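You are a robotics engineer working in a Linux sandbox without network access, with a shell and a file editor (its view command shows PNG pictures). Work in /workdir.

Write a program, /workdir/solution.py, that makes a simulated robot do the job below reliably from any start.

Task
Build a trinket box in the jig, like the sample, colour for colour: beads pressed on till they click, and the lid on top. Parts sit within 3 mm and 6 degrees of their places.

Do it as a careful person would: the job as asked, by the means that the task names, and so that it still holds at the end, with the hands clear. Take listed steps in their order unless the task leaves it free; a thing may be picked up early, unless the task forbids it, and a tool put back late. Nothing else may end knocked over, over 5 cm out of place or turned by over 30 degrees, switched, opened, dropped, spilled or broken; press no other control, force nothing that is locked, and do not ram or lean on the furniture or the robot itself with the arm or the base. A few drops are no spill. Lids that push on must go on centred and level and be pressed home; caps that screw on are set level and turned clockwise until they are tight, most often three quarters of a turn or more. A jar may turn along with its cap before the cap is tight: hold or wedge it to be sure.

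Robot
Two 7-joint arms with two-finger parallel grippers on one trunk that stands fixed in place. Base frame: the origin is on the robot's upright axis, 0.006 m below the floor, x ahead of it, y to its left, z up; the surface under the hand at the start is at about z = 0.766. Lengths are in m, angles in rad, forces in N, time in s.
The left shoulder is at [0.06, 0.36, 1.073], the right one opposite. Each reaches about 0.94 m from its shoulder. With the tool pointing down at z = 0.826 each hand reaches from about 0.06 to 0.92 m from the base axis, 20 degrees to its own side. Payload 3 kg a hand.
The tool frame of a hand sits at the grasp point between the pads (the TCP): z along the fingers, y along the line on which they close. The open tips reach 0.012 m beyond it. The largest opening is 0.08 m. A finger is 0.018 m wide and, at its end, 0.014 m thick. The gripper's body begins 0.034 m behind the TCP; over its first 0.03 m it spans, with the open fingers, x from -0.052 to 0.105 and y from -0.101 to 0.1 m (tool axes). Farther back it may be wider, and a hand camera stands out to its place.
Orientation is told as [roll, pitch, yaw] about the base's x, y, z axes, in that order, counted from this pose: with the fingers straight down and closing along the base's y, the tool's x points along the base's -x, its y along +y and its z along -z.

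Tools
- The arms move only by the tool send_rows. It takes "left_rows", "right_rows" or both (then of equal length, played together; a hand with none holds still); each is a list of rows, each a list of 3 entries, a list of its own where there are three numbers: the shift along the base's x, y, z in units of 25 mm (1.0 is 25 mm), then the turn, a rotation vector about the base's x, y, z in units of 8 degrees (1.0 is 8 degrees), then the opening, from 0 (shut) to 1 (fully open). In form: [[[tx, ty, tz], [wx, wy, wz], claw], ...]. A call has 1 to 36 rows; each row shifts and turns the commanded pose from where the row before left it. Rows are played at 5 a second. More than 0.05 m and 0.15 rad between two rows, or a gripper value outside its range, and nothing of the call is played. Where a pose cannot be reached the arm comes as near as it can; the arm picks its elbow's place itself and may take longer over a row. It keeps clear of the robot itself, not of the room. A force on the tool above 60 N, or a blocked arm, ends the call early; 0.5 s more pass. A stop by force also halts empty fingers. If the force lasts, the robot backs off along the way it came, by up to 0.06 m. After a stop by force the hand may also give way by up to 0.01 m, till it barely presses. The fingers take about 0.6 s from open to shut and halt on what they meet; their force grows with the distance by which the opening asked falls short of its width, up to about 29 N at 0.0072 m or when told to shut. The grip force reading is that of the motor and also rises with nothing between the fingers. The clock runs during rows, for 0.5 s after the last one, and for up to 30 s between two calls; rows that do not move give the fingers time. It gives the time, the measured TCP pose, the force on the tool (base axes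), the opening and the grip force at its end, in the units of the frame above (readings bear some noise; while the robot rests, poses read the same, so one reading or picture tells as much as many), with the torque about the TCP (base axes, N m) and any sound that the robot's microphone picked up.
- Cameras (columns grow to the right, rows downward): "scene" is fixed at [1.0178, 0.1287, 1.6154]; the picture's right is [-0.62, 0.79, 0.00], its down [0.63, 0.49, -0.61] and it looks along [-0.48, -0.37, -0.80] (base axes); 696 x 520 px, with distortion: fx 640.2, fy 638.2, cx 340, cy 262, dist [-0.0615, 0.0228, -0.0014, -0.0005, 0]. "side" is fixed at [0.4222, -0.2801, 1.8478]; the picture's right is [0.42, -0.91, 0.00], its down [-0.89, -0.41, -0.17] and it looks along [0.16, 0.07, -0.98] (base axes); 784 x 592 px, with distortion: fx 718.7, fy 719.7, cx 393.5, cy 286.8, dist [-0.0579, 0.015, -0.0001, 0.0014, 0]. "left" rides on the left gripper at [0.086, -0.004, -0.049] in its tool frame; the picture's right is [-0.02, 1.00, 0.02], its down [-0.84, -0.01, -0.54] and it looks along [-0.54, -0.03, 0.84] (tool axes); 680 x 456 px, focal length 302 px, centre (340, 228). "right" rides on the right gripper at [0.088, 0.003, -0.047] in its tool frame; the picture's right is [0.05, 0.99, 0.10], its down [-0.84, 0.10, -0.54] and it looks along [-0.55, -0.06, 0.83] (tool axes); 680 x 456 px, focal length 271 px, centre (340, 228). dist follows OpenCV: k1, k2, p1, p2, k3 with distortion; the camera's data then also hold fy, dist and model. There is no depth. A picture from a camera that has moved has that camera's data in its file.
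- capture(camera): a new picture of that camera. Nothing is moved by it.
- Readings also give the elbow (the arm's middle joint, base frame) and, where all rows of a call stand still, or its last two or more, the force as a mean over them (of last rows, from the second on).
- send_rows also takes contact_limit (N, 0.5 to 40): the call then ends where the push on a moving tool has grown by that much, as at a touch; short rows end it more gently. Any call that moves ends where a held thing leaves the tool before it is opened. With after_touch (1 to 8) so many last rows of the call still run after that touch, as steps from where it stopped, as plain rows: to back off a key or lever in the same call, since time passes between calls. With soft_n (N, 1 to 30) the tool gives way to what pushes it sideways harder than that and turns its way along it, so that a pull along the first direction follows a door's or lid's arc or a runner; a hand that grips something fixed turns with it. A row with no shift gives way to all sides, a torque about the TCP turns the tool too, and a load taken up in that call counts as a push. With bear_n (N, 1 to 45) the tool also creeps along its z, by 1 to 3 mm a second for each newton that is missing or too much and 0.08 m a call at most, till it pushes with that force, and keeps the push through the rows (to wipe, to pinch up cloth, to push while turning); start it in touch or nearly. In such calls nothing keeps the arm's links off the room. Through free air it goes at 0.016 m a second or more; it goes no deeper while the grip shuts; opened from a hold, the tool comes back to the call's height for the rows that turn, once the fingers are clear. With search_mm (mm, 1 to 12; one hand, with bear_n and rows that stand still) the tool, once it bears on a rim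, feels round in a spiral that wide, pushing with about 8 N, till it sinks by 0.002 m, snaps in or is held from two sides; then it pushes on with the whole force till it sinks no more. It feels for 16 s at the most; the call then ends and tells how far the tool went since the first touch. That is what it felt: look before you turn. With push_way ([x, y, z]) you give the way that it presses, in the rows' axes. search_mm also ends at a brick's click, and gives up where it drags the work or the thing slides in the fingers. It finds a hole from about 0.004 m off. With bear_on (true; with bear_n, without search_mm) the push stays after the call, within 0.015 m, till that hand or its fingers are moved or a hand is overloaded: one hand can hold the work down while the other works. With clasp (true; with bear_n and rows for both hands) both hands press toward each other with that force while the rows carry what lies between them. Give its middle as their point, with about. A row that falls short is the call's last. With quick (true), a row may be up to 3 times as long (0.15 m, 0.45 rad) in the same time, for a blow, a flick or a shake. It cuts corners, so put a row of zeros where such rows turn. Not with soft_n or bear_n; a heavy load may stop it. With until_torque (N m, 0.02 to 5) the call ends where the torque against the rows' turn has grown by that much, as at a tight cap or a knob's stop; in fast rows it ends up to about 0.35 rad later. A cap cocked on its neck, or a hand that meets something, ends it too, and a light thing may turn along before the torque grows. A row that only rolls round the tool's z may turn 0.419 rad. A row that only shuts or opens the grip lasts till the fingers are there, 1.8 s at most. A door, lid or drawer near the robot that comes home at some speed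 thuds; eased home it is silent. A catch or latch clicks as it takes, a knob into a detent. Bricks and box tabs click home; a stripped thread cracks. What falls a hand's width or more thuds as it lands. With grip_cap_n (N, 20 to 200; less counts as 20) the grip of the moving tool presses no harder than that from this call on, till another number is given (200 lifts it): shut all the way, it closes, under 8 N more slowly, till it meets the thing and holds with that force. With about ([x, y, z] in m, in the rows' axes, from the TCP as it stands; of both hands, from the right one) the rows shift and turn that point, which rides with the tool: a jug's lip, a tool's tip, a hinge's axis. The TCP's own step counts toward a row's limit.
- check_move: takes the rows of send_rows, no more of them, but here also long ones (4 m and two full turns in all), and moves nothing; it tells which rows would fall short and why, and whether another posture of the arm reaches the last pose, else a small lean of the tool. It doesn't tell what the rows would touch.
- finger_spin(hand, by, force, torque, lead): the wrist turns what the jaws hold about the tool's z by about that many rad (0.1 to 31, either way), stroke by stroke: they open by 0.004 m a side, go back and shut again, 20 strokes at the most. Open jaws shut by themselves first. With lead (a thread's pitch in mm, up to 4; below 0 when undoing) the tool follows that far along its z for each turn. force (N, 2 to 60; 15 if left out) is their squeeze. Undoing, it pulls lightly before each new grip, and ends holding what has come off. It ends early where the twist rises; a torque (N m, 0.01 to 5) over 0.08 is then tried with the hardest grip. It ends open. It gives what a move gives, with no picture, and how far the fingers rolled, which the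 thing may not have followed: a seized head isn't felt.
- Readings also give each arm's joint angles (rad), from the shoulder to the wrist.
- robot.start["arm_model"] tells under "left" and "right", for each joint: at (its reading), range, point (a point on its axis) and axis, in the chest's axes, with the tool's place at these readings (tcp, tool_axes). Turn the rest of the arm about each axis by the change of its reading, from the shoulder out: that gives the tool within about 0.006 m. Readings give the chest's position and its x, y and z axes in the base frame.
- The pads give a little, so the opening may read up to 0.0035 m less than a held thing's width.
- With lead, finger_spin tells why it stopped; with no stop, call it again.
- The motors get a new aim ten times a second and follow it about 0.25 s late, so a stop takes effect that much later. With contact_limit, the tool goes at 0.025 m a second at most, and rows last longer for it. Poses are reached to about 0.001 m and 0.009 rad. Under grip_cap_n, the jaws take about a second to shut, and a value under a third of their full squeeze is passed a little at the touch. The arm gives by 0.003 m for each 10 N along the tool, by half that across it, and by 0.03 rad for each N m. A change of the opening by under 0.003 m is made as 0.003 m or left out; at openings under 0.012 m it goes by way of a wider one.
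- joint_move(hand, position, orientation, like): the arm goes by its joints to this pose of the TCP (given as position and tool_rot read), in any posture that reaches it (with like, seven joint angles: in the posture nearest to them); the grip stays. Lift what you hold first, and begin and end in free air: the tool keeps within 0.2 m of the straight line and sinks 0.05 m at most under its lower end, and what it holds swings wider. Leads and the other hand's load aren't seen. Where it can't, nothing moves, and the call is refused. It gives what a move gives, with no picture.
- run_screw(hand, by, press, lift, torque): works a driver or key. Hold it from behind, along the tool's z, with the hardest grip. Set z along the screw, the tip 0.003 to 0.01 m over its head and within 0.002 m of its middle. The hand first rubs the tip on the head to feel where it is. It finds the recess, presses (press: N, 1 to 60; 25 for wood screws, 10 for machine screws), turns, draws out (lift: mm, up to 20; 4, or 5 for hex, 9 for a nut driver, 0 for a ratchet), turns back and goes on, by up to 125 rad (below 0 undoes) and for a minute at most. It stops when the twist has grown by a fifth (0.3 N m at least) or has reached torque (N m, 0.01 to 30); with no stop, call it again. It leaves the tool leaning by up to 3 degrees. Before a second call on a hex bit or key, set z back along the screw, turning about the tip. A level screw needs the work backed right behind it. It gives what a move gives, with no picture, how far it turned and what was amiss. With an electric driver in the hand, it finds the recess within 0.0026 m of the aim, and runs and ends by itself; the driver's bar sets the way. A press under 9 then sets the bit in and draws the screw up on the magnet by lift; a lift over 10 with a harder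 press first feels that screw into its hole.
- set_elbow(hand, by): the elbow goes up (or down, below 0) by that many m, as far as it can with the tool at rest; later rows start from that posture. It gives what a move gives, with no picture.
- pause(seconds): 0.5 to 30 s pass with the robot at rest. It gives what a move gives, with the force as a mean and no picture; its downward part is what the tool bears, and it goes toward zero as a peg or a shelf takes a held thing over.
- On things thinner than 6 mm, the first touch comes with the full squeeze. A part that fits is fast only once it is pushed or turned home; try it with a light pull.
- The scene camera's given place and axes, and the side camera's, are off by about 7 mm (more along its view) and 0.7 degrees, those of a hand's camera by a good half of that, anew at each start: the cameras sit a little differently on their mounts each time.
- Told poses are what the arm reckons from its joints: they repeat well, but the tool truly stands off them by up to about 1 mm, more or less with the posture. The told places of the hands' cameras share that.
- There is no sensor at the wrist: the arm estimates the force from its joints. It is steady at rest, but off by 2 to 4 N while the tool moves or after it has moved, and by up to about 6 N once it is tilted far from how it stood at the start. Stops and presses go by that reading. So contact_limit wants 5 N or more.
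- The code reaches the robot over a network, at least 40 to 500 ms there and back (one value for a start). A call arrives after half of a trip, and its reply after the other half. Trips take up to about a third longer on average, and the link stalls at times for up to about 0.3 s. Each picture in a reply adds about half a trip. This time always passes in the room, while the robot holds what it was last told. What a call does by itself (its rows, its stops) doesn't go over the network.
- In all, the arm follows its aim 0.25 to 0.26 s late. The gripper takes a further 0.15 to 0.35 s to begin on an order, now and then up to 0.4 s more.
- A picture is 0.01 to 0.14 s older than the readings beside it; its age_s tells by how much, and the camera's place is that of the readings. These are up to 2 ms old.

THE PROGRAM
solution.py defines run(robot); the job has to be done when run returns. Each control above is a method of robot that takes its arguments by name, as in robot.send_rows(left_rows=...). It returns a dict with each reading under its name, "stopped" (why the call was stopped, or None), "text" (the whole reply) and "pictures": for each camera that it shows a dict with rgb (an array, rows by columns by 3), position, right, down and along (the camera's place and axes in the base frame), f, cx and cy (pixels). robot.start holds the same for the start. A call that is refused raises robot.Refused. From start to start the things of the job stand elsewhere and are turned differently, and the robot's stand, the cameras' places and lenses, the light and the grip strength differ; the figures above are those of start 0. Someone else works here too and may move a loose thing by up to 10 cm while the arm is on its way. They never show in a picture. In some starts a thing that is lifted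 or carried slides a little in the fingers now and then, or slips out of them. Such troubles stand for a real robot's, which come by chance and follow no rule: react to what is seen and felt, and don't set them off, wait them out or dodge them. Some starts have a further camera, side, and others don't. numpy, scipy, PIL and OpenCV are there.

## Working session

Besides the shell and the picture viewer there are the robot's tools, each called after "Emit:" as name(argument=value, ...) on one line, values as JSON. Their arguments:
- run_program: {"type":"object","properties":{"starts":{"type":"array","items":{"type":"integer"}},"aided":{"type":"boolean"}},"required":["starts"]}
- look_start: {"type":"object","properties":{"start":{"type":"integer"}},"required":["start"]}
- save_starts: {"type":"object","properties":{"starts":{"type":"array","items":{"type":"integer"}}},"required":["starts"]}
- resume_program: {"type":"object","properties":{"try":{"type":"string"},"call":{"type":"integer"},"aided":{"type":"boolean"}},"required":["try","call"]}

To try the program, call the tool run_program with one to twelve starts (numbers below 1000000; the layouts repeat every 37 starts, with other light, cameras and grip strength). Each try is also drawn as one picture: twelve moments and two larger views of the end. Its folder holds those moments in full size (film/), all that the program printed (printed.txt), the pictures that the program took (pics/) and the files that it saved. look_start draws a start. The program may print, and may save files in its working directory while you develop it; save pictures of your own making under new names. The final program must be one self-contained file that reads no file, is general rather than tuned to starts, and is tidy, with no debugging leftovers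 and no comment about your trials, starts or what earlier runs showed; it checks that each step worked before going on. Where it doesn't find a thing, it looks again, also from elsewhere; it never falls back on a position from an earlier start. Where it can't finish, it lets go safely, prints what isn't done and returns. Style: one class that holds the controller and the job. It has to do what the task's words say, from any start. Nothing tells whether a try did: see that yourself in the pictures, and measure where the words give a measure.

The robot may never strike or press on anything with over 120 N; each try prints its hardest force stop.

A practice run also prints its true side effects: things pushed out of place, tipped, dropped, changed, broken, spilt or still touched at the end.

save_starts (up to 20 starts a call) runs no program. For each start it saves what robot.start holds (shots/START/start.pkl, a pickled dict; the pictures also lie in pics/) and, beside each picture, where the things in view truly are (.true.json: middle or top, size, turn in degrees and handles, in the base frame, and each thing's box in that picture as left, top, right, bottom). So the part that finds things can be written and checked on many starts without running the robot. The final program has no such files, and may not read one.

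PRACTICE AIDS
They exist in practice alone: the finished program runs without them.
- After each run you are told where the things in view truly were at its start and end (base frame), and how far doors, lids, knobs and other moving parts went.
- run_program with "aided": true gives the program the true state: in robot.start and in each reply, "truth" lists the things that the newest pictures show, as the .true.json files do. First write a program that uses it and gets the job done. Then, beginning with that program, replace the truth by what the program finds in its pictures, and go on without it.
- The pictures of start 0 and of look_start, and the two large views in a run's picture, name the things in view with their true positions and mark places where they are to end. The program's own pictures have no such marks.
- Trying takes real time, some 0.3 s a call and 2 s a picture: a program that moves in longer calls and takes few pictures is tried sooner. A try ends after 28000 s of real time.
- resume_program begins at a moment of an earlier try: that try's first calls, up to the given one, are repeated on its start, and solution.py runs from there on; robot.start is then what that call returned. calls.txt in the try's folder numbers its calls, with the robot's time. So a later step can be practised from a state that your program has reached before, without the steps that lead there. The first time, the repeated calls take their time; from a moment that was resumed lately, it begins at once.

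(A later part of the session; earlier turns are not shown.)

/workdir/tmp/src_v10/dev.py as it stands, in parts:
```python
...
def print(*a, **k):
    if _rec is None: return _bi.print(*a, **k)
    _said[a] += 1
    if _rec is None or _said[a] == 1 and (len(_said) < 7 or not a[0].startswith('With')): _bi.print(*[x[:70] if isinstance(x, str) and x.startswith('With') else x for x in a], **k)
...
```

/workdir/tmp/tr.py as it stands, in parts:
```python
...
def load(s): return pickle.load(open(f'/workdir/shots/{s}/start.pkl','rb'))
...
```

Emit:
run_program(starts=[300,301,302,303,304,305,306,307,308,309,310,311])

```text
start 300: the program ran to its end; ended at 981 s after 396 calls; force stops 0; side effects: none; picture: runs/041_start300/film.png
truly, at the start (base frame, m): purple drilled bar middle [0.887, -0.316, 0.764], turned -102.0 degrees; purple drilled bar middle [0.846, -0.389, 0.764], turned -84.0 degrees; plain drilled bar middle [0.781, 0.031, 0.764], turned 65.0 degrees; plain drilled bar middle [0.829, 0.094, 0.764], turned -19.0 degrees; green drilled bar middle [0.665, -0.013, 0.764], turned -157.0 degrees; green drilled bar middle [0.75, 0.138, 0.764], turned 4.0 degrees; pink drilled bar middle [0.82, -0.219, 0.764], turned -173.0 degrees; pink drilled bar middle [0.746, -0.458, 0.764], turned 134.0 degrees; knobbed stick lid middle [0.706, -0.256, 0.772], turned -94.0 degrees; corner bead middle [0.712, 0.098, 0.766], turned -170.0 degrees; corner bead middle [0.656, -0.075, 0.766], turned 103.0 degrees; corner bead middle [0.711, -0.166, 0.766], turned -26.0 degrees; corner bead middle [0.619, 0.119, 0.766], turned -51.0 degrees; sample trinket box middle [0.751, 0.241, 0.803], turned -83.0 degrees; dowelled stick floor middle [0.805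, -0.094, 0.794], turned -86.0 degrees; cotton rag middle [0.735, 0.489, 0.759], its own corners [[0.568, 0.596, 0.76], [0.621, 0.342, 0.761], [0.882, 0.389, 0.759], [0.83, 0.643, 0.761]], 100% lying open
truly, at the end (base frame, m): purple drilled bar middle [0.761, -0.099, 0.781], turned -85.0 degrees; purple drilled bar middle [0.85, -0.091, 0.781], turned 95.0 degrees; plain drilled bar middle [0.81, -0.139, 0.792], turned 5.0 degrees; plain drilled bar middle [0.802, -0.051, 0.792], turned 5.0 degrees; green drilled bar middle [0.85, -0.091, 0.803], turned 95.0 degrees; green drilled bar middle [0.761, -0.099, 0.803], turned 95.0 degrees; pink drilled bar middle [0.809, -0.14, 0.814], turned 5.0 degrees; pink drilled bar middle [0.801, -0.051, 0.814], turned -175.0 degrees; knobbed stick lid middle [0.806, -0.095, 0.829], turned -85.0 degrees; corner bead middle [0.765, -0.143, 0.829], turned 1.0 degrees; corner bead middle [0.854, -0.135, 0.829], turned -12.0 degrees; corner bead middle [0.846, -0.046, 0.829], turned -96.0 degrees; corner bead middle [0.757, -0.054, 0.829], turned 132.0 degrees
All parts are in their places.

start 301: the program ran to its end; ended at 970 s after 419 calls; force stops 0; side effects: none; picture: runs/041_start301/film.png
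truly, at the start (base frame, m): purple drilled bar middle [0.615, 0.097, 0.766], turned 179.0 degrees; purple drilled bar middle [0.627, -0.341, 0.766], turned -25.0 degrees; plain drilled bar middle [0.669, -0.003, 0.766], turned -14.0 degrees; plain drilled bar middle [0.775, -0.417, 0.766], turned 139.0 degrees; green drilled bar middle [0.588, 0.063, 0.766], turned -175.0 degrees; green drilled bar middle [0.565, -0.081, 0.766], turned -98.0 degrees; pink drilled bar middle [0.72, -0.252, 0.766], turned -13.0 degrees; pink drilled bar middle [0.647, -0.049, 0.766], turned 6.0 degrees; knobbed stick lid middle [0.601, -0.433, 0.775], turned 15.0 degrees; corner bead middle [0.51, 0.09, 0.768], turned 101.0 degrees; corner bead middle [0.521, -0.284, 0.768], turned -155.0 degrees; corner bead middle [0.624, -0.29, 0.768], turned 161.0 degrees; corner bead middle [0.556, -0.27, 0.768], turned -38.0 degrees; sample trinket box middle [0.617, 0.196, 0.806], turned -97.0 degrees; dowelled stick floor middle [0.679, -0.148, 0.797], turned -85.0 degrees
truly, at the end (base frame, m): purple drilled bar middle [0.633, -0.153, 0.783], turned 96.0 degrees; purple drilled bar middle [0.725, -0.143, 0.783], turned 96.0 degrees; plain drilled bar middle [0.674, -0.102, 0.795], turned -174.0 degrees; plain drilled bar middle [0.684, -0.194, 0.795], turned 6.0 degrees; green drilled bar middle [0.633, -0.153, 0.806], turned 96.0 degrees; green drilled bar middle [0.725, -0.143, 0.806], turned -84.0 degrees; pink drilled bar middle [0.674, -0.102, 0.818], turned 6.0 degrees; pink drilled bar middle [0.684, -0.194, 0.818], turned 6.0 degrees; knobbed stick lid middle [0.679, -0.148, 0.833], turned 96.0 degrees; corner bead middle [0.628, -0.106, 0.833], turned 24.0 degrees; corner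 bead middle [0.638, -0.199, 0.833], turned 166.0 degrees; corner bead middle [0.721, -0.097, 0.833], turned 63.0 degrees; corner bead middle [0.73, -0.189, 0.833], turned -17.0 degrees; cotton rag middle [0.604, 0.435, 0.761], its own corners [[0.436, 0.541, 0.761], [0.492, 0.287, 0.762], [0.752, 0.336, 0.761], [0.698, 0.59, 0.762]], 100% lying open; sample trinket box middle [0.617, 0.196, 0.806], turned -97.0 degrees
With the purple bar: the bar is not where it was.
All parts are in their places.

start 302: the program ran to its end; ended at 907 s after 409 calls; force stops 0; side effects: none; picture: runs/041_start302/film.png
truly, at the start (base frame, m): purple drilled bar middle [0.82, -0.245, 0.767], turned -73.0 degrees; purple drilled bar middle [0.667, -0.223, 0.767], turned -163.0 degrees; plain drilled bar middle [0.815, -0.405, 0.767], turned 6.0 degrees; plain drilled bar middle [0.807, -0.352, 0.767], turned -174.0 degrees; green drilled bar middle [0.671, 0.15, 0.767], turned -180.0 degrees; green drilled bar middle [0.756, -0.015, 0.767], turned -168.0 degrees; pink drilled bar middle [0.65, -0.099, 0.767], turned -37.0 degrees; pink drilled bar middle [0.725, 0.051, 0.767], turned 179.0 degrees; knobbed stick lid middle [0.682, -0.403, 0.776], turned 105.0 degrees; corner bead middle [0.587, 0.145, 0.77], turned -27.0 degrees; corner bead middle [0.652, -0.028, 0.77], turned -18.0 degrees; corner bead middle [0.626, 0.023, 0.77], turned 25.0 degrees; corner bead middle [0.713, 0.119, 0.77], turned -159.0 degrees; sample trinket box middle [0.718, 0.248, 0.809], turned -81.0 degrees; dowelled stick floor middle [0.777, -0.099, 0.799], turned -86.0 degrees
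truly, at the end (base frame, m): purple drilled bar middle [0.825, -0.095, 0.785], turned 94.0 degrees; purple drilled bar middle [0.729, -0.101, 0.785], turned -86.0 degrees; plain drilled bar middle [0.774, -0.05, 0.797], turned 4.0 degrees; plain drilled bar middle [0.78, -0.146, 0.797], turned -176.0 degrees; green drilled bar middle [0.825, -0.095, 0.809], turned -86.0 degrees; green drilled bar middle [0.729, -0.101, 0.809], turned -86.0 degrees; pink drilled bar middle [0.78, -0.146, 0.821], turned 4.0 degrees; pink drilled bar middle [0.774, -0.05, 0.821], turned -176.0 degrees; knobbed stick lid middle [0.777, -0.099, 0.837], turned -87.0 degrees; corner bead middle [0.732, -0.149, 0.837], turned -109.0 degrees; corner bead middle [0.822, -0.047, 0.837], turned 86.0 degrees; corner bead middle [0.828, -0.143, 0.837], turned 70.0 degrees; corner bead middle [0.726, -0.053, 0.837], turned 159.0 degrees; cotton rag middle [0.705, 0.485, 0.762], its own corners [[0.538, 0.592, 0.763], [0.592, 0.337, 0.764], [0.853, 0.385, 0.762], [0.8, 0.639, 0.764]], 100% lying open
With the plain bar: the bar is not where it was.
All parts are in their places.

start 303: the program ran to its end; ended at 877 s after 402 calls; force stops 0; side effects: none; picture: runs/041_start303/film.png
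truly, at the start (base frame, m): purple drilled bar middle [0.749, -0.339, 0.759], turned -60.0 degrees; purple drilled bar middle [0.665, -0.09, 0.759], turned -180.0 degrees; plain drilled bar middle [0.732, -0.527, 0.759], turned 176.0 degrees; plain drilled bar middle [0.591, -0.209, 0.759], turned 117.0 degrees; green drilled bar middle [0.679, -0.391, 0.759], turned 166.0 degrees; green drilled bar middle [0.782, -0.472, 0.759], turned -11.0 degrees; pink drilled bar middle [0.53, -0.067, 0.759], turned 52.0 degrees; pink drilled bar middle [0.709, -0.018, 0.759], turned 151.0 degrees; knobbed stick lid middle [0.555, -0.37, 0.767], turned -83.0 degrees; corner bead middle [0.59, -0.02, 0.761], turned -92.0 degrees; corner bead middle [0.583, 0.062, 0.761], turned -128.0 degrees; corner bead middle [0.64, -0.349, 0.761], turned -123.0 degrees; corner bead middle [0.53, -0.178, 0.761], turned -67.0 degrees; sample trinket box middle [0.647, 0.158, 0.798], turned -84.0 degrees; dowelled stick floor middle [0.694, -0.195, 0.789], turned -87.0 degrees; turf offcut middle [0.903, 0.125, 0.757], turned -87.0 degrees
truly, at the end (base frame, m): purple drilled bar middle [0.65, -0.199, 0.776], turned -86.0 degrees; purple drilled bar middle [0.74, -0.192, 0.776], turned -86.0 degrees; plain drilled bar middle [0.691, -0.15, 0.787], turned -176.0 degrees; plain drilled bar middle [0.698, -0.24, 0.787], turned -176.0 degrees; green drilled bar middle [0.739, -0.192, 0.798], turned 94.0 degrees; green drilled bar middle [0.649, -0.199, 0.798], turned 94.0 degrees; pink drilled bar middle [0.691, -0.15, 0.81], turned 4.0 degrees; pink drilled bar middle [0.698, -0.24, 0.809], turned 4.0 degrees; knobbed stick lid middle [0.695, -0.196, 0.825], turned 94.0 degrees; corner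 bead middle [0.736, -0.147, 0.824], turned -166.0 degrees; corner bead middle [0.653, -0.244, 0.824], turned 148.0 degrees; corner bead middle [0.743, -0.237, 0.824], turned 133.0 degrees; corner bead middle [0.646, -0.153, 0.824], turned 162.0 degrees; cotton rag middle [0.634, 0.39, 0.754], its own corners [[0.469, 0.5, 0.755], [0.518, 0.245, 0.755], [0.78, 0.287, 0.754], [0.732, 0.543, 0.755]], 100% lying open
With the purple bar: the bar is not where it was.
All parts are in their places.

start 304: the program ran to its end; ended at 896 s after 385 calls; force stops 0; side effects: none; picture: runs/041_start304/film.png
truly, at the start (base frame, m): purple drilled bar middle [0.499, 0.131, 0.762], turned -89.0 degrees; purple drilled bar middle [0.612, -0.237, 0.762], turned 11.0 degrees; plain drilled bar middle [0.574, -0.2, 0.762], turned -171.0 degrees; plain drilled bar middle [0.655, 0.117, 0.762], turned -3.0 degrees; green drilled bar middle [0.73, -0.173, 0.762], turned 155.0 degrees; green drilled bar middle [0.724, -0.392, 0.762], turned 160.0 degrees; pink drilled bar middle [0.609, 0.198, 0.762], turned 168.0 degrees; pink drilled bar middle [0.507, -0.052, 0.762], turned -87.0 degrees; knobbed stick lid middle [0.539, -0.332, 0.77], turned -62.0 degrees; corner bead middle [0.649, 0.043, 0.764], turned -85.0 degrees; corner bead middle [0.703, 0.053, 0.764], turned -63.0 degrees; corner bead middle [0.519, 0.231, 0.764], turned -142.0 degrees; corner bead middle [0.569, 0.103, 0.764], turned 41.0 degrees; dowelled stick floor middle [0.665, -0.057, 0.792], turned -89.0 degrees; pen stand with a star middle [0.839, -0.045, 0.795], turned -111.0 degrees; sample trinket box middle [0.631, 0.294, 0.801], turned -85.0 degrees
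truly, at the end (base frame, m): purple drilled bar middle [0.62, -0.058, 0.779], turned -89.0 degrees; purple drilled bar middle [0.711, -0.057, 0.779], turned 91.0 degrees; plain drilled bar middle [0.666, -0.102, 0.79], turned -179.0 degrees; plain drilled bar middle [0.665, -0.012, 0.79], turned -179.0 degrees; green drilled bar middle [0.71, -0.057, 0.801], turned 91.0 degrees; green drilled bar middle [0.62, -0.058, 0.801], turned 91.0 degrees; pink drilled bar middle [0.664, -0.012, 0.812], turned -179.0 degrees; pink drilled bar middle [0.666, -0.102, 0.812], turned 1.0 degrees; knobbed stick lid middle [0.665, -0.057, 0.827], turned 91.0 degrees; corner bead middle [0.711, -0.102, 0.827], turned -157.0 degrees; corner bead middle [0.71, -0.011, 0.827], turned 67.0 degrees; corner bead middle [0.621, -0.103, 0.827], turned 159.0 degrees; corner bead middle [0.619, -0.013, 0.827], turned -139.0 degrees; sample trinket box middle [0.631, 0.294, 0.801], turned -85.0 degrees; cotton rag middle [0.633, 0.53, 0.757], its own corners [[0.473, 0.648, 0.758], [0.51, 0.391, 0.758], [0.773, 0.421, 0.757], [0.738, 0.678, 0.758]], 100% lying open
All parts are in their places.

start 305: the program ran to its end; ended at 904 s after 400 calls; force stops 0; side effects: none; picture: runs/041_start305/film.png
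truly, at the start (base frame, m): purple drilled bar middle [0.739, 0.052, 0.771], turned -161.0 degrees; purple drilled bar middle [0.85, -0.388, 0.771], turned 89.0 degrees; plain drilled bar middle [0.84, -0.29, 0.771], turned 10.0 degrees; plain drilled bar middle [0.808, -0.07, 0.771], turned -154.0 degrees; green drilled bar middle [0.779, 0.015, 0.771], turned -6.0 degrees; green drilled bar middle [0.768, -0.413, 0.771], turned -90.0 degrees; pink drilled bar middle [0.661, -0.47, 0.771], turned -163.0 degrees; pink drilled bar middle [0.648, -0.177, 0.771], turned -152.0 degrees; knobbed stick lid middle [0.663, -0.355, 0.78], turned -109.0 degrees; corner bead middle [0.704, -0.087, 0.774], turned -155.0 degrees; corner bead middle [0.752, -0.284, 0.774], turned 121.0 degrees; corner bead middle [0.637, -0.229, 0.774], turned -102.0 degrees; corner bead middle [0.667, -0.014, 0.774], turned 139.0 degrees; sample trinket box middle [0.744, 0.161, 0.811], turned -96.0 degrees; dowelled stick floor middle [0.779, -0.179, 0.801], turned -91.0 degrees; cotton rag middle [0.763, 0.409, 0.766], its own corners [[0.607, 0.531, 0.767], [0.636, 0.272, 0.768], [0.901, 0.296, 0.766], [0.872, 0.553, 0.768]], 100% lying open
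truly, at the end (base frame, m): purple drilled bar middle [0.823, -0.18, 0.788], turned -91.0 degrees; purple drilled bar middle [0.734, -0.179, 0.788], turned -91.0 degrees; plain drilled bar middle [0.777, -0.225, 0.799], turned -1.0 degrees; plain drilled bar middle [0.779, -0.135, 0.799], turned 179.0 degrees; green drilled bar middle [0.733, -0.179, 0.811], turned -91.0 degrees; green drilled bar middle [0.823, -0.181, 0.811], turned -91.0 degrees; pink drilled bar middle [0.78, -0.134, 0.822], turned 179.0 degrees; pink drilled bar middle [0.778, -0.225, 0.822], turned 179.0 degrees; knobbed stick lid middle [0.779, -0.18, 0.837], turned -91.0 degrees; corner bead middle [0.825, -0.135, 0.837], turned -127.0 degrees; corner bead middle [0.823, -0.226, 0.837], turned -157.0 degrees; corner bead middle [0.734, -0.133, 0.837], turned 110.0 degrees; corner bead middle [0.732, -0.224, 0.837], turned -40.0 degrees
All parts are in their places.

start 306: the program ran to its end; ended at 864 s after 387 calls; force stops 0; side effects: none; picture: runs/041_start306/film.png
truly, at the start (base frame, m): purple drilled bar middle [0.621, 0.043, 0.76], turned -95.0 degrees; purple drilled bar middle [0.687, -0.257, 0.76], turned -163.0 degrees; plain drilled bar middle [0.693, -0.074, 0.76], turned -4.0 degrees; plain drilled bar middle [0.548, -0.113, 0.76], turned 164.0 degrees; green drilled bar middle [0.567, -0.073, 0.76], turned -8.0 degrees; green drilled bar middle [0.767, -0.463, 0.76], turned -153.0 degrees; pink drilled bar middle [0.713, -0.372, 0.76], turned 20.0 degrees; pink drilled bar middle [0.556, -0.238, 0.76], turned 78.0 degrees; knobbed stick lid middle [0.568, -0.397, 0.769], turned 115.0 degrees; corner bead middle [0.583, -0.003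, 0.763], turned -87.0 degrees; corner bead middle [0.483, -0.053, 0.763], turned 72.0 degrees; corner bead middle [0.532, 0.088, 0.763], turned -25.0 degrees; corner bead middle [0.496, -0.017, 0.763], turned 21.0 degrees; sample trinket box middle [0.606, 0.196, 0.801], turned -93.0 degrees; turf offcut middle [0.873, 0.176, 0.758], turned -84.0 degrees; cotton rag middle [0.59, 0.425, 0.755], its own corners [[0.419, 0.527, 0.756], [0.482, 0.274, 0.757], [0.741, 0.331, 0.755], [0.679, 0.583, 0.757]], 100% lying open
truly, at the end (base frame, m): purple drilled bar middle [0.636, -0.162, 0.778], turned -83.0 degrees; purple drilled bar middle [0.727, -0.151, 0.778], turned -83.0 degrees; plain drilled bar middle [0.676, -0.111, 0.789], turned -173.0 degrees; plain drilled bar middle [0.686, -0.202, 0.789], turned -173.0 degrees; green drilled bar middle [0.727, -0.151, 0.801], turned 97.0 degrees; green drilled bar middle [0.635, -0.162, 0.801], turned -83.0 degrees; pink drilled bar middle [0.686, -0.202, 0.812], turned 7.0 degrees; pink drilled bar middle [0.676, -0.11, 0.812], turned -173.0 degrees; knobbed stick lid middle [0.682, -0.155, 0.827], turned -83.0 degrees; corner bead middle [0.721, -0.105, 0.827], turned 99.0 degrees; corner bead middle [0.63, -0.116, 0.827], turned -102.0 degrees; corner bead middle [0.64, -0.207, 0.827], turned 163.0 degrees; corner bead middle [0.732, -0.197, 0.827], turned 178.0 degrees; cotton rag middle [0.59, 0.425, 0.755], its own corners [[0.419, 0.527, 0.756], [0.482, 0.274, 0.757], [0.741, 0.331, 0.755], [0.679, 0.583, 0.757]], 100% lying open; sample trinket box middle [0.606, 0.196, 0.801], turned -93.0 degrees
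All parts are in their places.

start 307: the program ran to its end; ended at 1203 s after 445 calls; force stops 0; side effects: none; picture: runs/041_start307/film.png
truly, at the start (base frame, m): purple drilled bar middle [0.836, 0.056, 0.765], turned -94.0 degrees; purple drilled bar middle [0.694, -0.391, 0.765], turned -14.0 degrees; plain drilled bar middle [0.843, -0.36, 0.765], turned -32.0 degrees; plain drilled bar middle [0.718, 0.069, 0.765], turned -59.0 degrees; green drilled bar middle [0.881, -0.056, 0.765], turned 178.0 degrees; green drilled bar middle [0.859, -0.473, 0.765], turned -152.0 degrees; pink drilled bar middle [0.709, -0.175, 0.765], turned -160.0 degrees; pink drilled bar middle [0.846, -0.274, 0.765], turned -7.0 degrees; knobbed stick lid middle [0.705, -0.308, 0.773], turned -89.0 degrees; corner bead middle [0.649, 0.006, 0.767], turned -171.0 degrees; corner bead middle [0.733, -0.004, 0.767], turned 160.0 degrees; corner bead middle [0.697, -0.095, 0.767], turned 177.0 degrees; corner bead middle [0.691, -0.048, 0.767], turned 100.0 degrees; dowelled stick floor middle [0.833, -0.13, 0.795], turned -91.0 degrees; sample trinket box middle [0.807, 0.223, 0.804], turned -56.0 degrees
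truly, at the end (base frame, m): purple drilled bar middle [0.789, -0.129, 0.782], turned 88.0 degrees; purple drilled bar middle [0.877, -0.133, 0.782], turned -92.0 degrees; plain drilled bar middle [0.831, -0.175, 0.793], turned -2.0 degrees; plain drilled bar middle [0.835, -0.087, 0.793], turned 178.0 degrees; green drilled bar middle [0.789, -0.129, 0.804], turned 88.0 degrees; green drilled bar middle [0.878, -0.132, 0.804], turned -92.0 degrees; pink drilled bar middle [0.831, -0.175, 0.815], turned -2.0 degrees; pink drilled bar middle [0.835, -0.087, 0.815], turned -2.0 degrees; knobbed stick lid middle [0.834, -0.131, 0.829], turned 88.0 degrees; corner bead middle [0.791, -0.085, 0.829], turned 0.0 degrees; corner bead middle [0.944, -0.113, 0.768], turned 63.0 degrees; corner bead middle [0.879, -0.088, 0.829], turned 38.0 degrees; corner bead middle [0.876, -0.176, 0.829], turned -20.0 degrees
With the bead: the right arm was stopped: stopped in row 36 (right hand): the held thing left the tool; t.
With the bead: no bead can be taken.
With the bead: no bead can be taken.
Not done: the box lacks bead.

start 308: the program ran to its end; ended at 963 s after 436 calls; force stops 0; side effects: none; picture: runs/041_start308/film.png
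truly, at the start (base frame, m): purple drilled bar middle [0.801, -0.235, 0.772], turned -2.0 degrees; purple drilled bar middle [0.759, -0.182, 0.772], turned -174.0 degrees; plain drilled bar middle [0.723, -0.482, 0.772], turned -171.0 degrees; plain drilled bar middle [0.744, -0.057, 0.772], turned -12.0 degrees; green drilled bar middle [0.767, -0.53, 0.772], turned 164.0 degrees; green drilled bar middle [0.697, -0.633, 0.772], turned -165.0 degrees; pink drilled bar middle [0.68, -0.107, 0.772], turned -41.0 degrees; pink drilled bar middle [0.796, -0.434, 0.772], turned 173.0 degrees; knobbed stick lid middle [0.608, -0.451, 0.781], turned -100.0 degrees; corner bead middle [0.644, -0.208, 0.774], turned -81.0 degrees; corner bead middle [0.652, -0.301, 0.774], turned 70.0 degrees; corner bead middle [0.584, -0.229, 0.774], turned -127.0 degrees; corner bead middle [0.6, -0.075, 0.774], turned -65.0 degrees; sample trinket box middle [0.75, 0.029, 0.813], turned -99.0 degrees; dowelled stick floor middle [0.744, -0.315, 0.803], turned -97.0 degrees; cotton rag middle [0.785, 0.272, 0.766], its own corners [[0.641, 0.409, 0.767], [0.646, 0.148, 0.768], [0.911, 0.146, 0.766], [0.907, 0.405, 0.768]], 100% lying open
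truly, at the end (base frame, m): purple drilled bar middle [0.696, -0.311, 0.789], turned 84.0 degrees; purple drilled bar middle [0.791, -0.321, 0.789], turned 83.0 degrees; plain drilled bar middle [0.738, -0.363, 0.801], turned 174.0 degrees; plain drilled bar middle [0.749, -0.269, 0.801], turned -6.0 degrees; green drilled bar middle [0.791, -0.321, 0.813], turned 84.0 degrees; green drilled bar middle [0.696, -0.311, 0.813], turned -97.0 degrees; pink drilled bar middle [0.749, -0.269, 0.825], turned -7.0 degrees; pink drilled bar middle [0.738, -0.363, 0.825], turned 173.0 degrees; knobbed stick lid middle [0.744, -0.315, 0.841], turned 83.0 degrees; corner bead middle [0.796, -0.274, 0.84], turned 100.0 degrees; corner bead middle [0.786, -0.368, 0.84], turned -112.0 degrees; corner bead middle [0.702, -0.263, 0.84], turned 42.0 degrees; corner bead middle [0.691, -0.358, 0.84], turned -76.0 degrees
With the plain bar: something was in the way to the bar.
All parts are in their places.

start 309: the program ran to its end; ended at 981 s after 459 calls; force stops 0; side effects: none; picture: runs/041_start309/film.png
truly, at the start (base frame, m): purple drilled bar middle [0.798, -0.317, 0.775], turned -151.0 degrees; purple drilled bar middle [0.821, -0.371, 0.775], turned -133.0 degrees; plain drilled bar middle [0.814, -0.017, 0.775], turned 86.0 degrees; plain drilled bar middle [0.81, 0.096, 0.775], turned -1.0 degrees; green drilled bar middle [0.724, -0.043, 0.775], turned -63.0 degrees; green drilled bar middle [0.743, -0.478, 0.775], turned -154.0 degrees; pink drilled bar middle [0.706, 0.048, 0.775], turned -19.0 degrees; pink drilled bar middle [0.796, -0.245, 0.775], turned 175.0 degrees; knobbed stick lid middle [0.672, -0.336, 0.784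], turned -105.0 degrees; corner bead middle [0.682, -0.204, 0.778], turned -89.0 degrees; corner bead middle [0.674, -0.027, 0.778], turned -128.0 degrees; corner bead middle [0.644, -0.098, 0.778], turned -136.0 degrees; corner bead middle [0.709, -0.234, 0.778], turned -44.0 degrees; sample trinket box middle [0.807, 0.185, 0.815], turned -81.0 degrees
truly, at the end (base frame, m): purple drilled bar middle [0.778, -0.167, 0.792], turned -93.0 degrees; purple drilled bar middle [0.868, -0.172, 0.792], turned -93.0 degrees; plain drilled bar middle [0.821, -0.214, 0.804], turned -3.0 degrees; plain drilled bar middle [0.826, -0.124, 0.804], turned -3.0 degrees; green drilled bar middle [0.868, -0.171, 0.815], turned 87.0 degrees; green drilled bar middle [0.778, -0.166, 0.815], turned -93.0 degrees; pink drilled bar middle [0.821, -0.214, 0.826], turned -3.0 degrees; pink drilled bar middle [0.826, -0.123, 0.826], turned 177.0 degrees; knobbed stick lid middle [0.824, -0.167, 0.841], turned -93.0 degrees; corner bead middle [0.866, -0.217, 0.841], turned 131.0 degrees; corner bead middle [0.776, -0.212, 0.841], turned -118.0 degrees; corner bead middle [0.781, -0.121, 0.841], turned 46.0 degrees; corner bead middle [0.871, -0.126, 0.841], turned 159.0 degrees
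With the pink bar: the right arm was stopped: stopped in row 13 (right hand): the held thing left the tool; t.
All parts are in their places.

start 310: the program ran to its end; ended at 905 s after 399 calls; force stops 0; side effects: none; picture: runs/041_start310/film.png
truly, at the start (base frame, m): purple drilled bar middle [0.758, -0.509, 0.767], turned -51.0 degrees; purple drilled bar middle [0.65, -0.156, 0.767], turned 70.0 degrees; plain drilled bar middle [0.686, 0.037, 0.767], turned 12.0 degrees; plain drilled bar middle [0.693, 0.1, 0.767], turned -17.0 degrees; green drilled bar middle [0.816, 0.082, 0.767], turned -156.0 degrees; green drilled bar middle [0.828, -0.395, 0.767], turned 66.0 degrees; pink drilled bar middle [0.823, -0.035, 0.767], turned -15.0 degrees; pink drilled bar middle [0.792, -0.368, 0.767], turned 80.0 degrees; knobbed stick lid middle [0.708, -0.36, 0.776], turned -93.0 degrees; corner bead middle [0.62, -0.088, 0.769], turned 62.0 degrees; corner bead middle [0.655, -0.016, 0.769], turned -18.0 degrees; corner bead middle [0.751, -0.006, 0.769], turned 133.0 degrees; corner bead middle [0.67, -0.074, 0.769], turned 163.0 degrees; sample trinket box middle [0.79, 0.198, 0.806], turned -84.0 degrees; dowelled stick floor middle [0.783, -0.153, 0.797], turned -96.0 degrees
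truly, at the end (base frame, m): purple drilled bar middle [0.739, -0.147, 0.784], turned -98.0 degrees; purple drilled bar middle [0.828, -0.159, 0.784], turned -98.0 degrees; plain drilled bar middle [0.777, -0.198, 0.795], turned -8.0 degrees; plain drilled bar middle [0.789, -0.109, 0.795], turned 172.0 degrees; green drilled bar middle [0.739, -0.147, 0.806], turned 82.0 degrees; green drilled bar middle [0.828, -0.159, 0.806], turned 82.0 degrees; pink drilled bar middle [0.789, -0.109, 0.817], turned -8.0 degrees; pink drilled bar middle [0.777, -0.198, 0.817], turned -8.0 degrees; knobbed stick lid middle [0.783, -0.153, 0.832], turned -98.0 degrees; corner bead middle [0.733, -0.192, 0.832], turned -30.0 degrees; corner bead middle [0.745, -0.103, 0.832], turned 153.0 degrees; corner bead middle [0.834, -0.115, 0.832], turned 2.0 degrees; corner bead middle [0.822, -0.204, 0.832], turned -31.0 degrees
With the green bar: the bar is not where it was.
All parts are in their places.

start 311: the program ran to its end; ended at 880 s after 407 calls; force stops 0; side effects: none; picture: runs/041_start311/film.png
truly, at the start (base frame, m): purple drilled bar middle [0.717, 0.041, 0.769], turned -159.0 degrees; purple drilled bar middle [0.803, -0.335, 0.769], turned -34.0 degrees; plain drilled bar middle [0.635, -0.201, 0.769], turned 26.0 degrees; plain drilled bar middle [0.658, 0.158, 0.769], turned 21.0 degrees; green drilled bar middle [0.789, -0.204, 0.769], turned 128.0 degrees; green drilled bar middle [0.685, 0.101, 0.769], turned -179.0 degrees; pink drilled bar middle [0.567, -0.07, 0.769], turned 173.0 degrees; pink drilled bar middle [0.699, -0.282, 0.769], turned 30.0 degrees; knobbed stick lid middle [0.655, -0.399, 0.778], turned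 -8.0 degrees; corner bead middle [0.531, -0.016, 0.771], turned -171.0 degrees; corner bead middle [0.599, 0.091, 0.771], turned -170.0 degrees; corner bead middle [0.538, 0.049, 0.771], turned -12.0 degrees; corner bead middle [0.594, -0.008, 0.771], turned -87.0 degrees; sample trinket box middle [0.643, 0.254, 0.81], turned -75.0 degrees; cotton rag middle [0.629, 0.499, 0.763], its own corners [[0.458, 0.6, 0.764], [0.521, 0.348, 0.765], [0.78, 0.405, 0.763], [0.719, 0.657, 0.765]], 100% lying open; dowelled stick floor middle [0.722, -0.081, 0.801], turned -84.0 degrees
truly, at the end (base frame, m): purple drilled bar middle [0.77, -0.077, 0.786], turned 96.0 degrees; purple drilled bar middle [0.675, -0.087, 0.786], turned -84.0 degrees; plain drilled bar middle [0.727, -0.13, 0.798], turned 6.0 degrees; plain drilled bar middle [0.717, -0.034, 0.798], turned 6.0 degrees; green drilled bar middle [0.77, -0.077, 0.81], turned 96.0 degrees; green drilled bar middle [0.675, -0.087, 0.81], turned 96.0 degrees; pink drilled bar middle [0.717, -0.035, 0.822], turned 6.0 degrees; pink drilled bar middle [0.727, -0.129, 0.822], turned 6.0 degrees; knobbed stick lid middle [0.722, -0.082, 0.838], turned 96.0 degrees; corner bead middle [0.775, -0.125, 0.838], turned -8.0 degrees; corner bead middle [0.669, -0.039, 0.838], turned 129.0 degrees; corner bead middle [0.679, -0.135, 0.838], turned -102.0 degrees; corner bead middle [0.765, -0.029, 0.838], turned 180.0 degrees; cotton rag middle [0.629, 0.499, 0.763], its own corners [[0.458, 0.6, 0.764], [0.521, 0.348, 0.765], [0.78, 0.405, 0.763], [0.719, 0.657, 0.765]], 100% lying open; sample trinket box middle [0.643, 0.254, 0.81], turned -75.0 degrees
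With the green bar: the bar is not where it was.
All parts are in their places.
```

View /workdir/runs/041_start307/film.png

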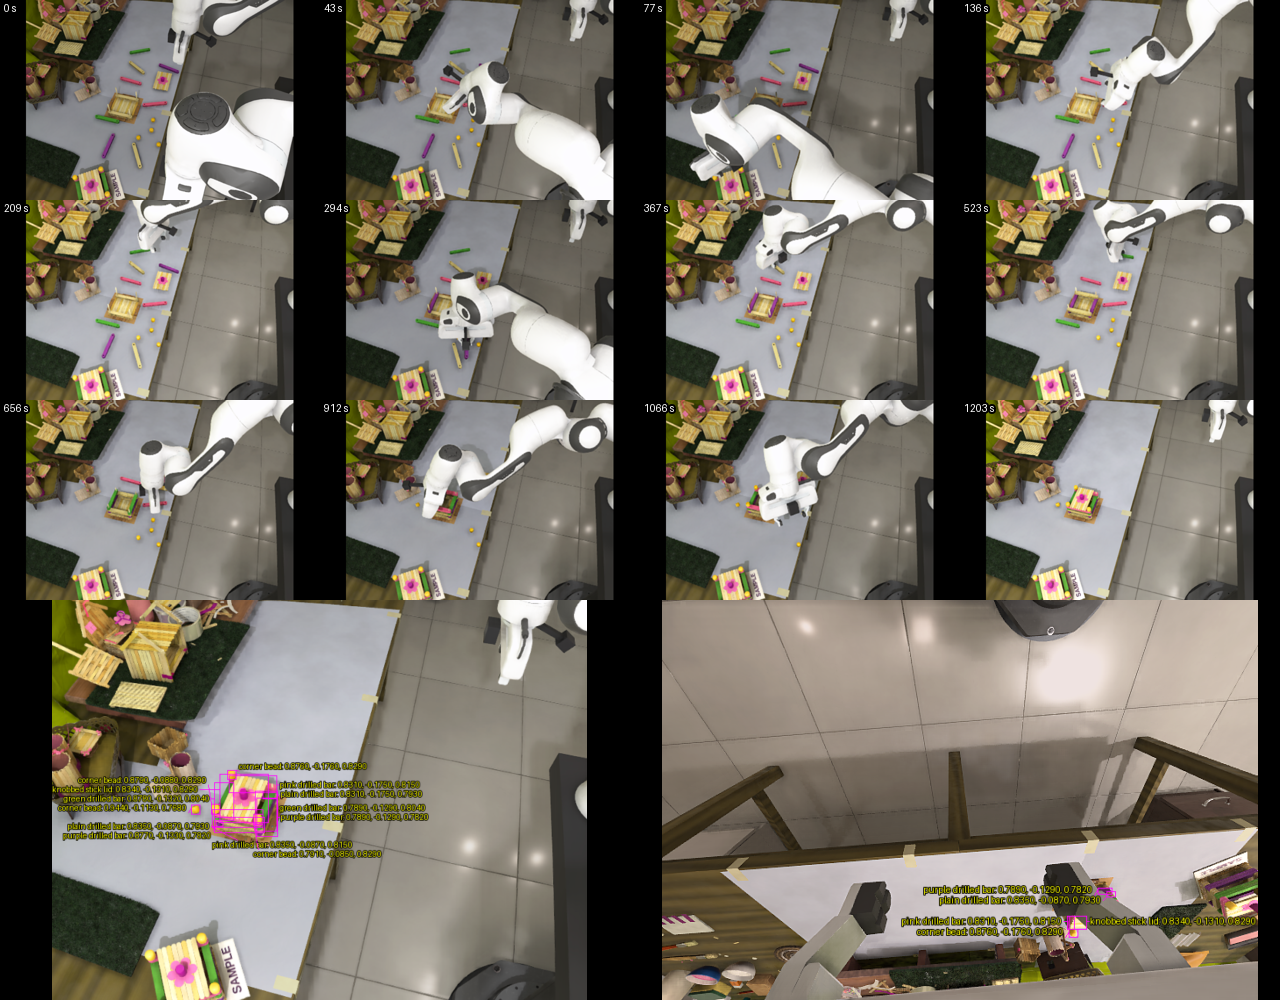

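```bash
cd /workdir && python3 - <<'E'
import json,glob
for f in sorted(glob.glob('runs/041_start307/pics/*.json'))[-78:-25]:
    j=json.load(open(f)); print(f.split('/')[-1][:5],[round(v,2) for v in j['position']],end=' | ')
E
grep -n -i "stop\|left the" runs/041_start307/calls.txt | head
```

```text
222_r [0.86, -0.07, 0.92] | 226_r [0.85, -0.1, 0.98] | 230_r [0.89, -0.04, 0.97] | 233_r [0.91, -0.04, 0.89] | 237_r [0.91, -0.04, 0.89] | 239_r [0.75, 0.08, 0.89] | 245_r [0.73, 0.09, 0.97] | 248_r [0.8, 0.08, 0.85] | 252_r [0.8, 0.08, 0.86] | 254_r [0.79, -0.21, 0.91] | 257_r [0.79, -0.21, 0.9] | 260_r [0.79, -0.21, 0.89] | 265_r [0.79, -0.17, 0.98] | 267_r [0.7, -0.19, 0.97] | 271_r [0.63, -0.2, 0.86] | 275_r [0.63, -0.2, 0.86] | 277_r [0.91, -0.18, 0.91] | 279_r [0.91, -0.18, 0.9] | 282_r [0.91, -0.18, 0.89] | 287_r [0.86, -0.15, 0.98] | 290_r [0.86, -0.28, 0.97] | 294_r [0.86, -0.18, 0.88] | 303_r [0.85, -0.29, 0.97] | 306_r [0.91, -0.3, 0.87] | 310_r [0.91, -0.3, 0.88] | 312_r [0.91, -0.09, 0.93] | 314_r [0.91, -0.09, 0.92] | 317_r [0.91, -0.09, 0.9] | 323_r [0.87, -0.11, 0.98] | 325_r [0.74, -0.02, 0.97] | 328_r [0.72, 0.06, 0.89] | 332_r [0.72, 0.05, 0.89] | 338_r [0.88, -0.12, 0.98] | 340_r [0.77, -0.17, 0.98] | 342_r [0.76, -0.11, 0.98] | 344_r [0.76, 0.0, 1.01] | 346_r [0.73, -0.13, 1.01] | 348_r [0.68, -0.1, 0.97] | 350_r [0.61, 0.03, 0.9] | 353_r [0.57, -0.18, 0.9] | 355_r [0.77, -0.23, 0.9] | 357_r [0.81, -0.05, 0.9] | 361_r [0.64, -0.06, 0.89] | 365_r [0.64, -0.06, 0.89] | 368_r [0.94, -0.08, 0.95] | 371_r [0.94, -0.07, 0.93] | 374_r [0.94, -0.07, 0.92] | 379_r [0.88, -0.1, 0.98] | 389_r [0.67, -0.06, 0.97] | 391_r [0.6, 0.07, 0.9] | 394_r [0.57, -0.14, 0.9] | 396_r [0.77, -0.17, 0.9] | 398_r [0.78, 0.0, 0.9] | - run 025 = drops seed 3 on 91-98 111-114
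```

```bash
cd /workdir && md5sum solution.py runs/041_start311/solution.py && python3 -m py_compile solution.py && grep -n -i -E "\bopen\(|pickle|truth|dbg|imwrite|imread|\bstart [0-9]|\brun [0-9]" solution.py; grep -n "^class \|^def run" solution.py
```

```text
089d9c6b0adbf93678c15132c147d91b  solution.py
089d9c6b0adbf93678c15132c147d91b  runs/041_start311/solution.py
714:class Mishap(Exception):
718:class DeadEnd(Mishap):
725:class BoxBuilder:
1934:def run(robot):
```

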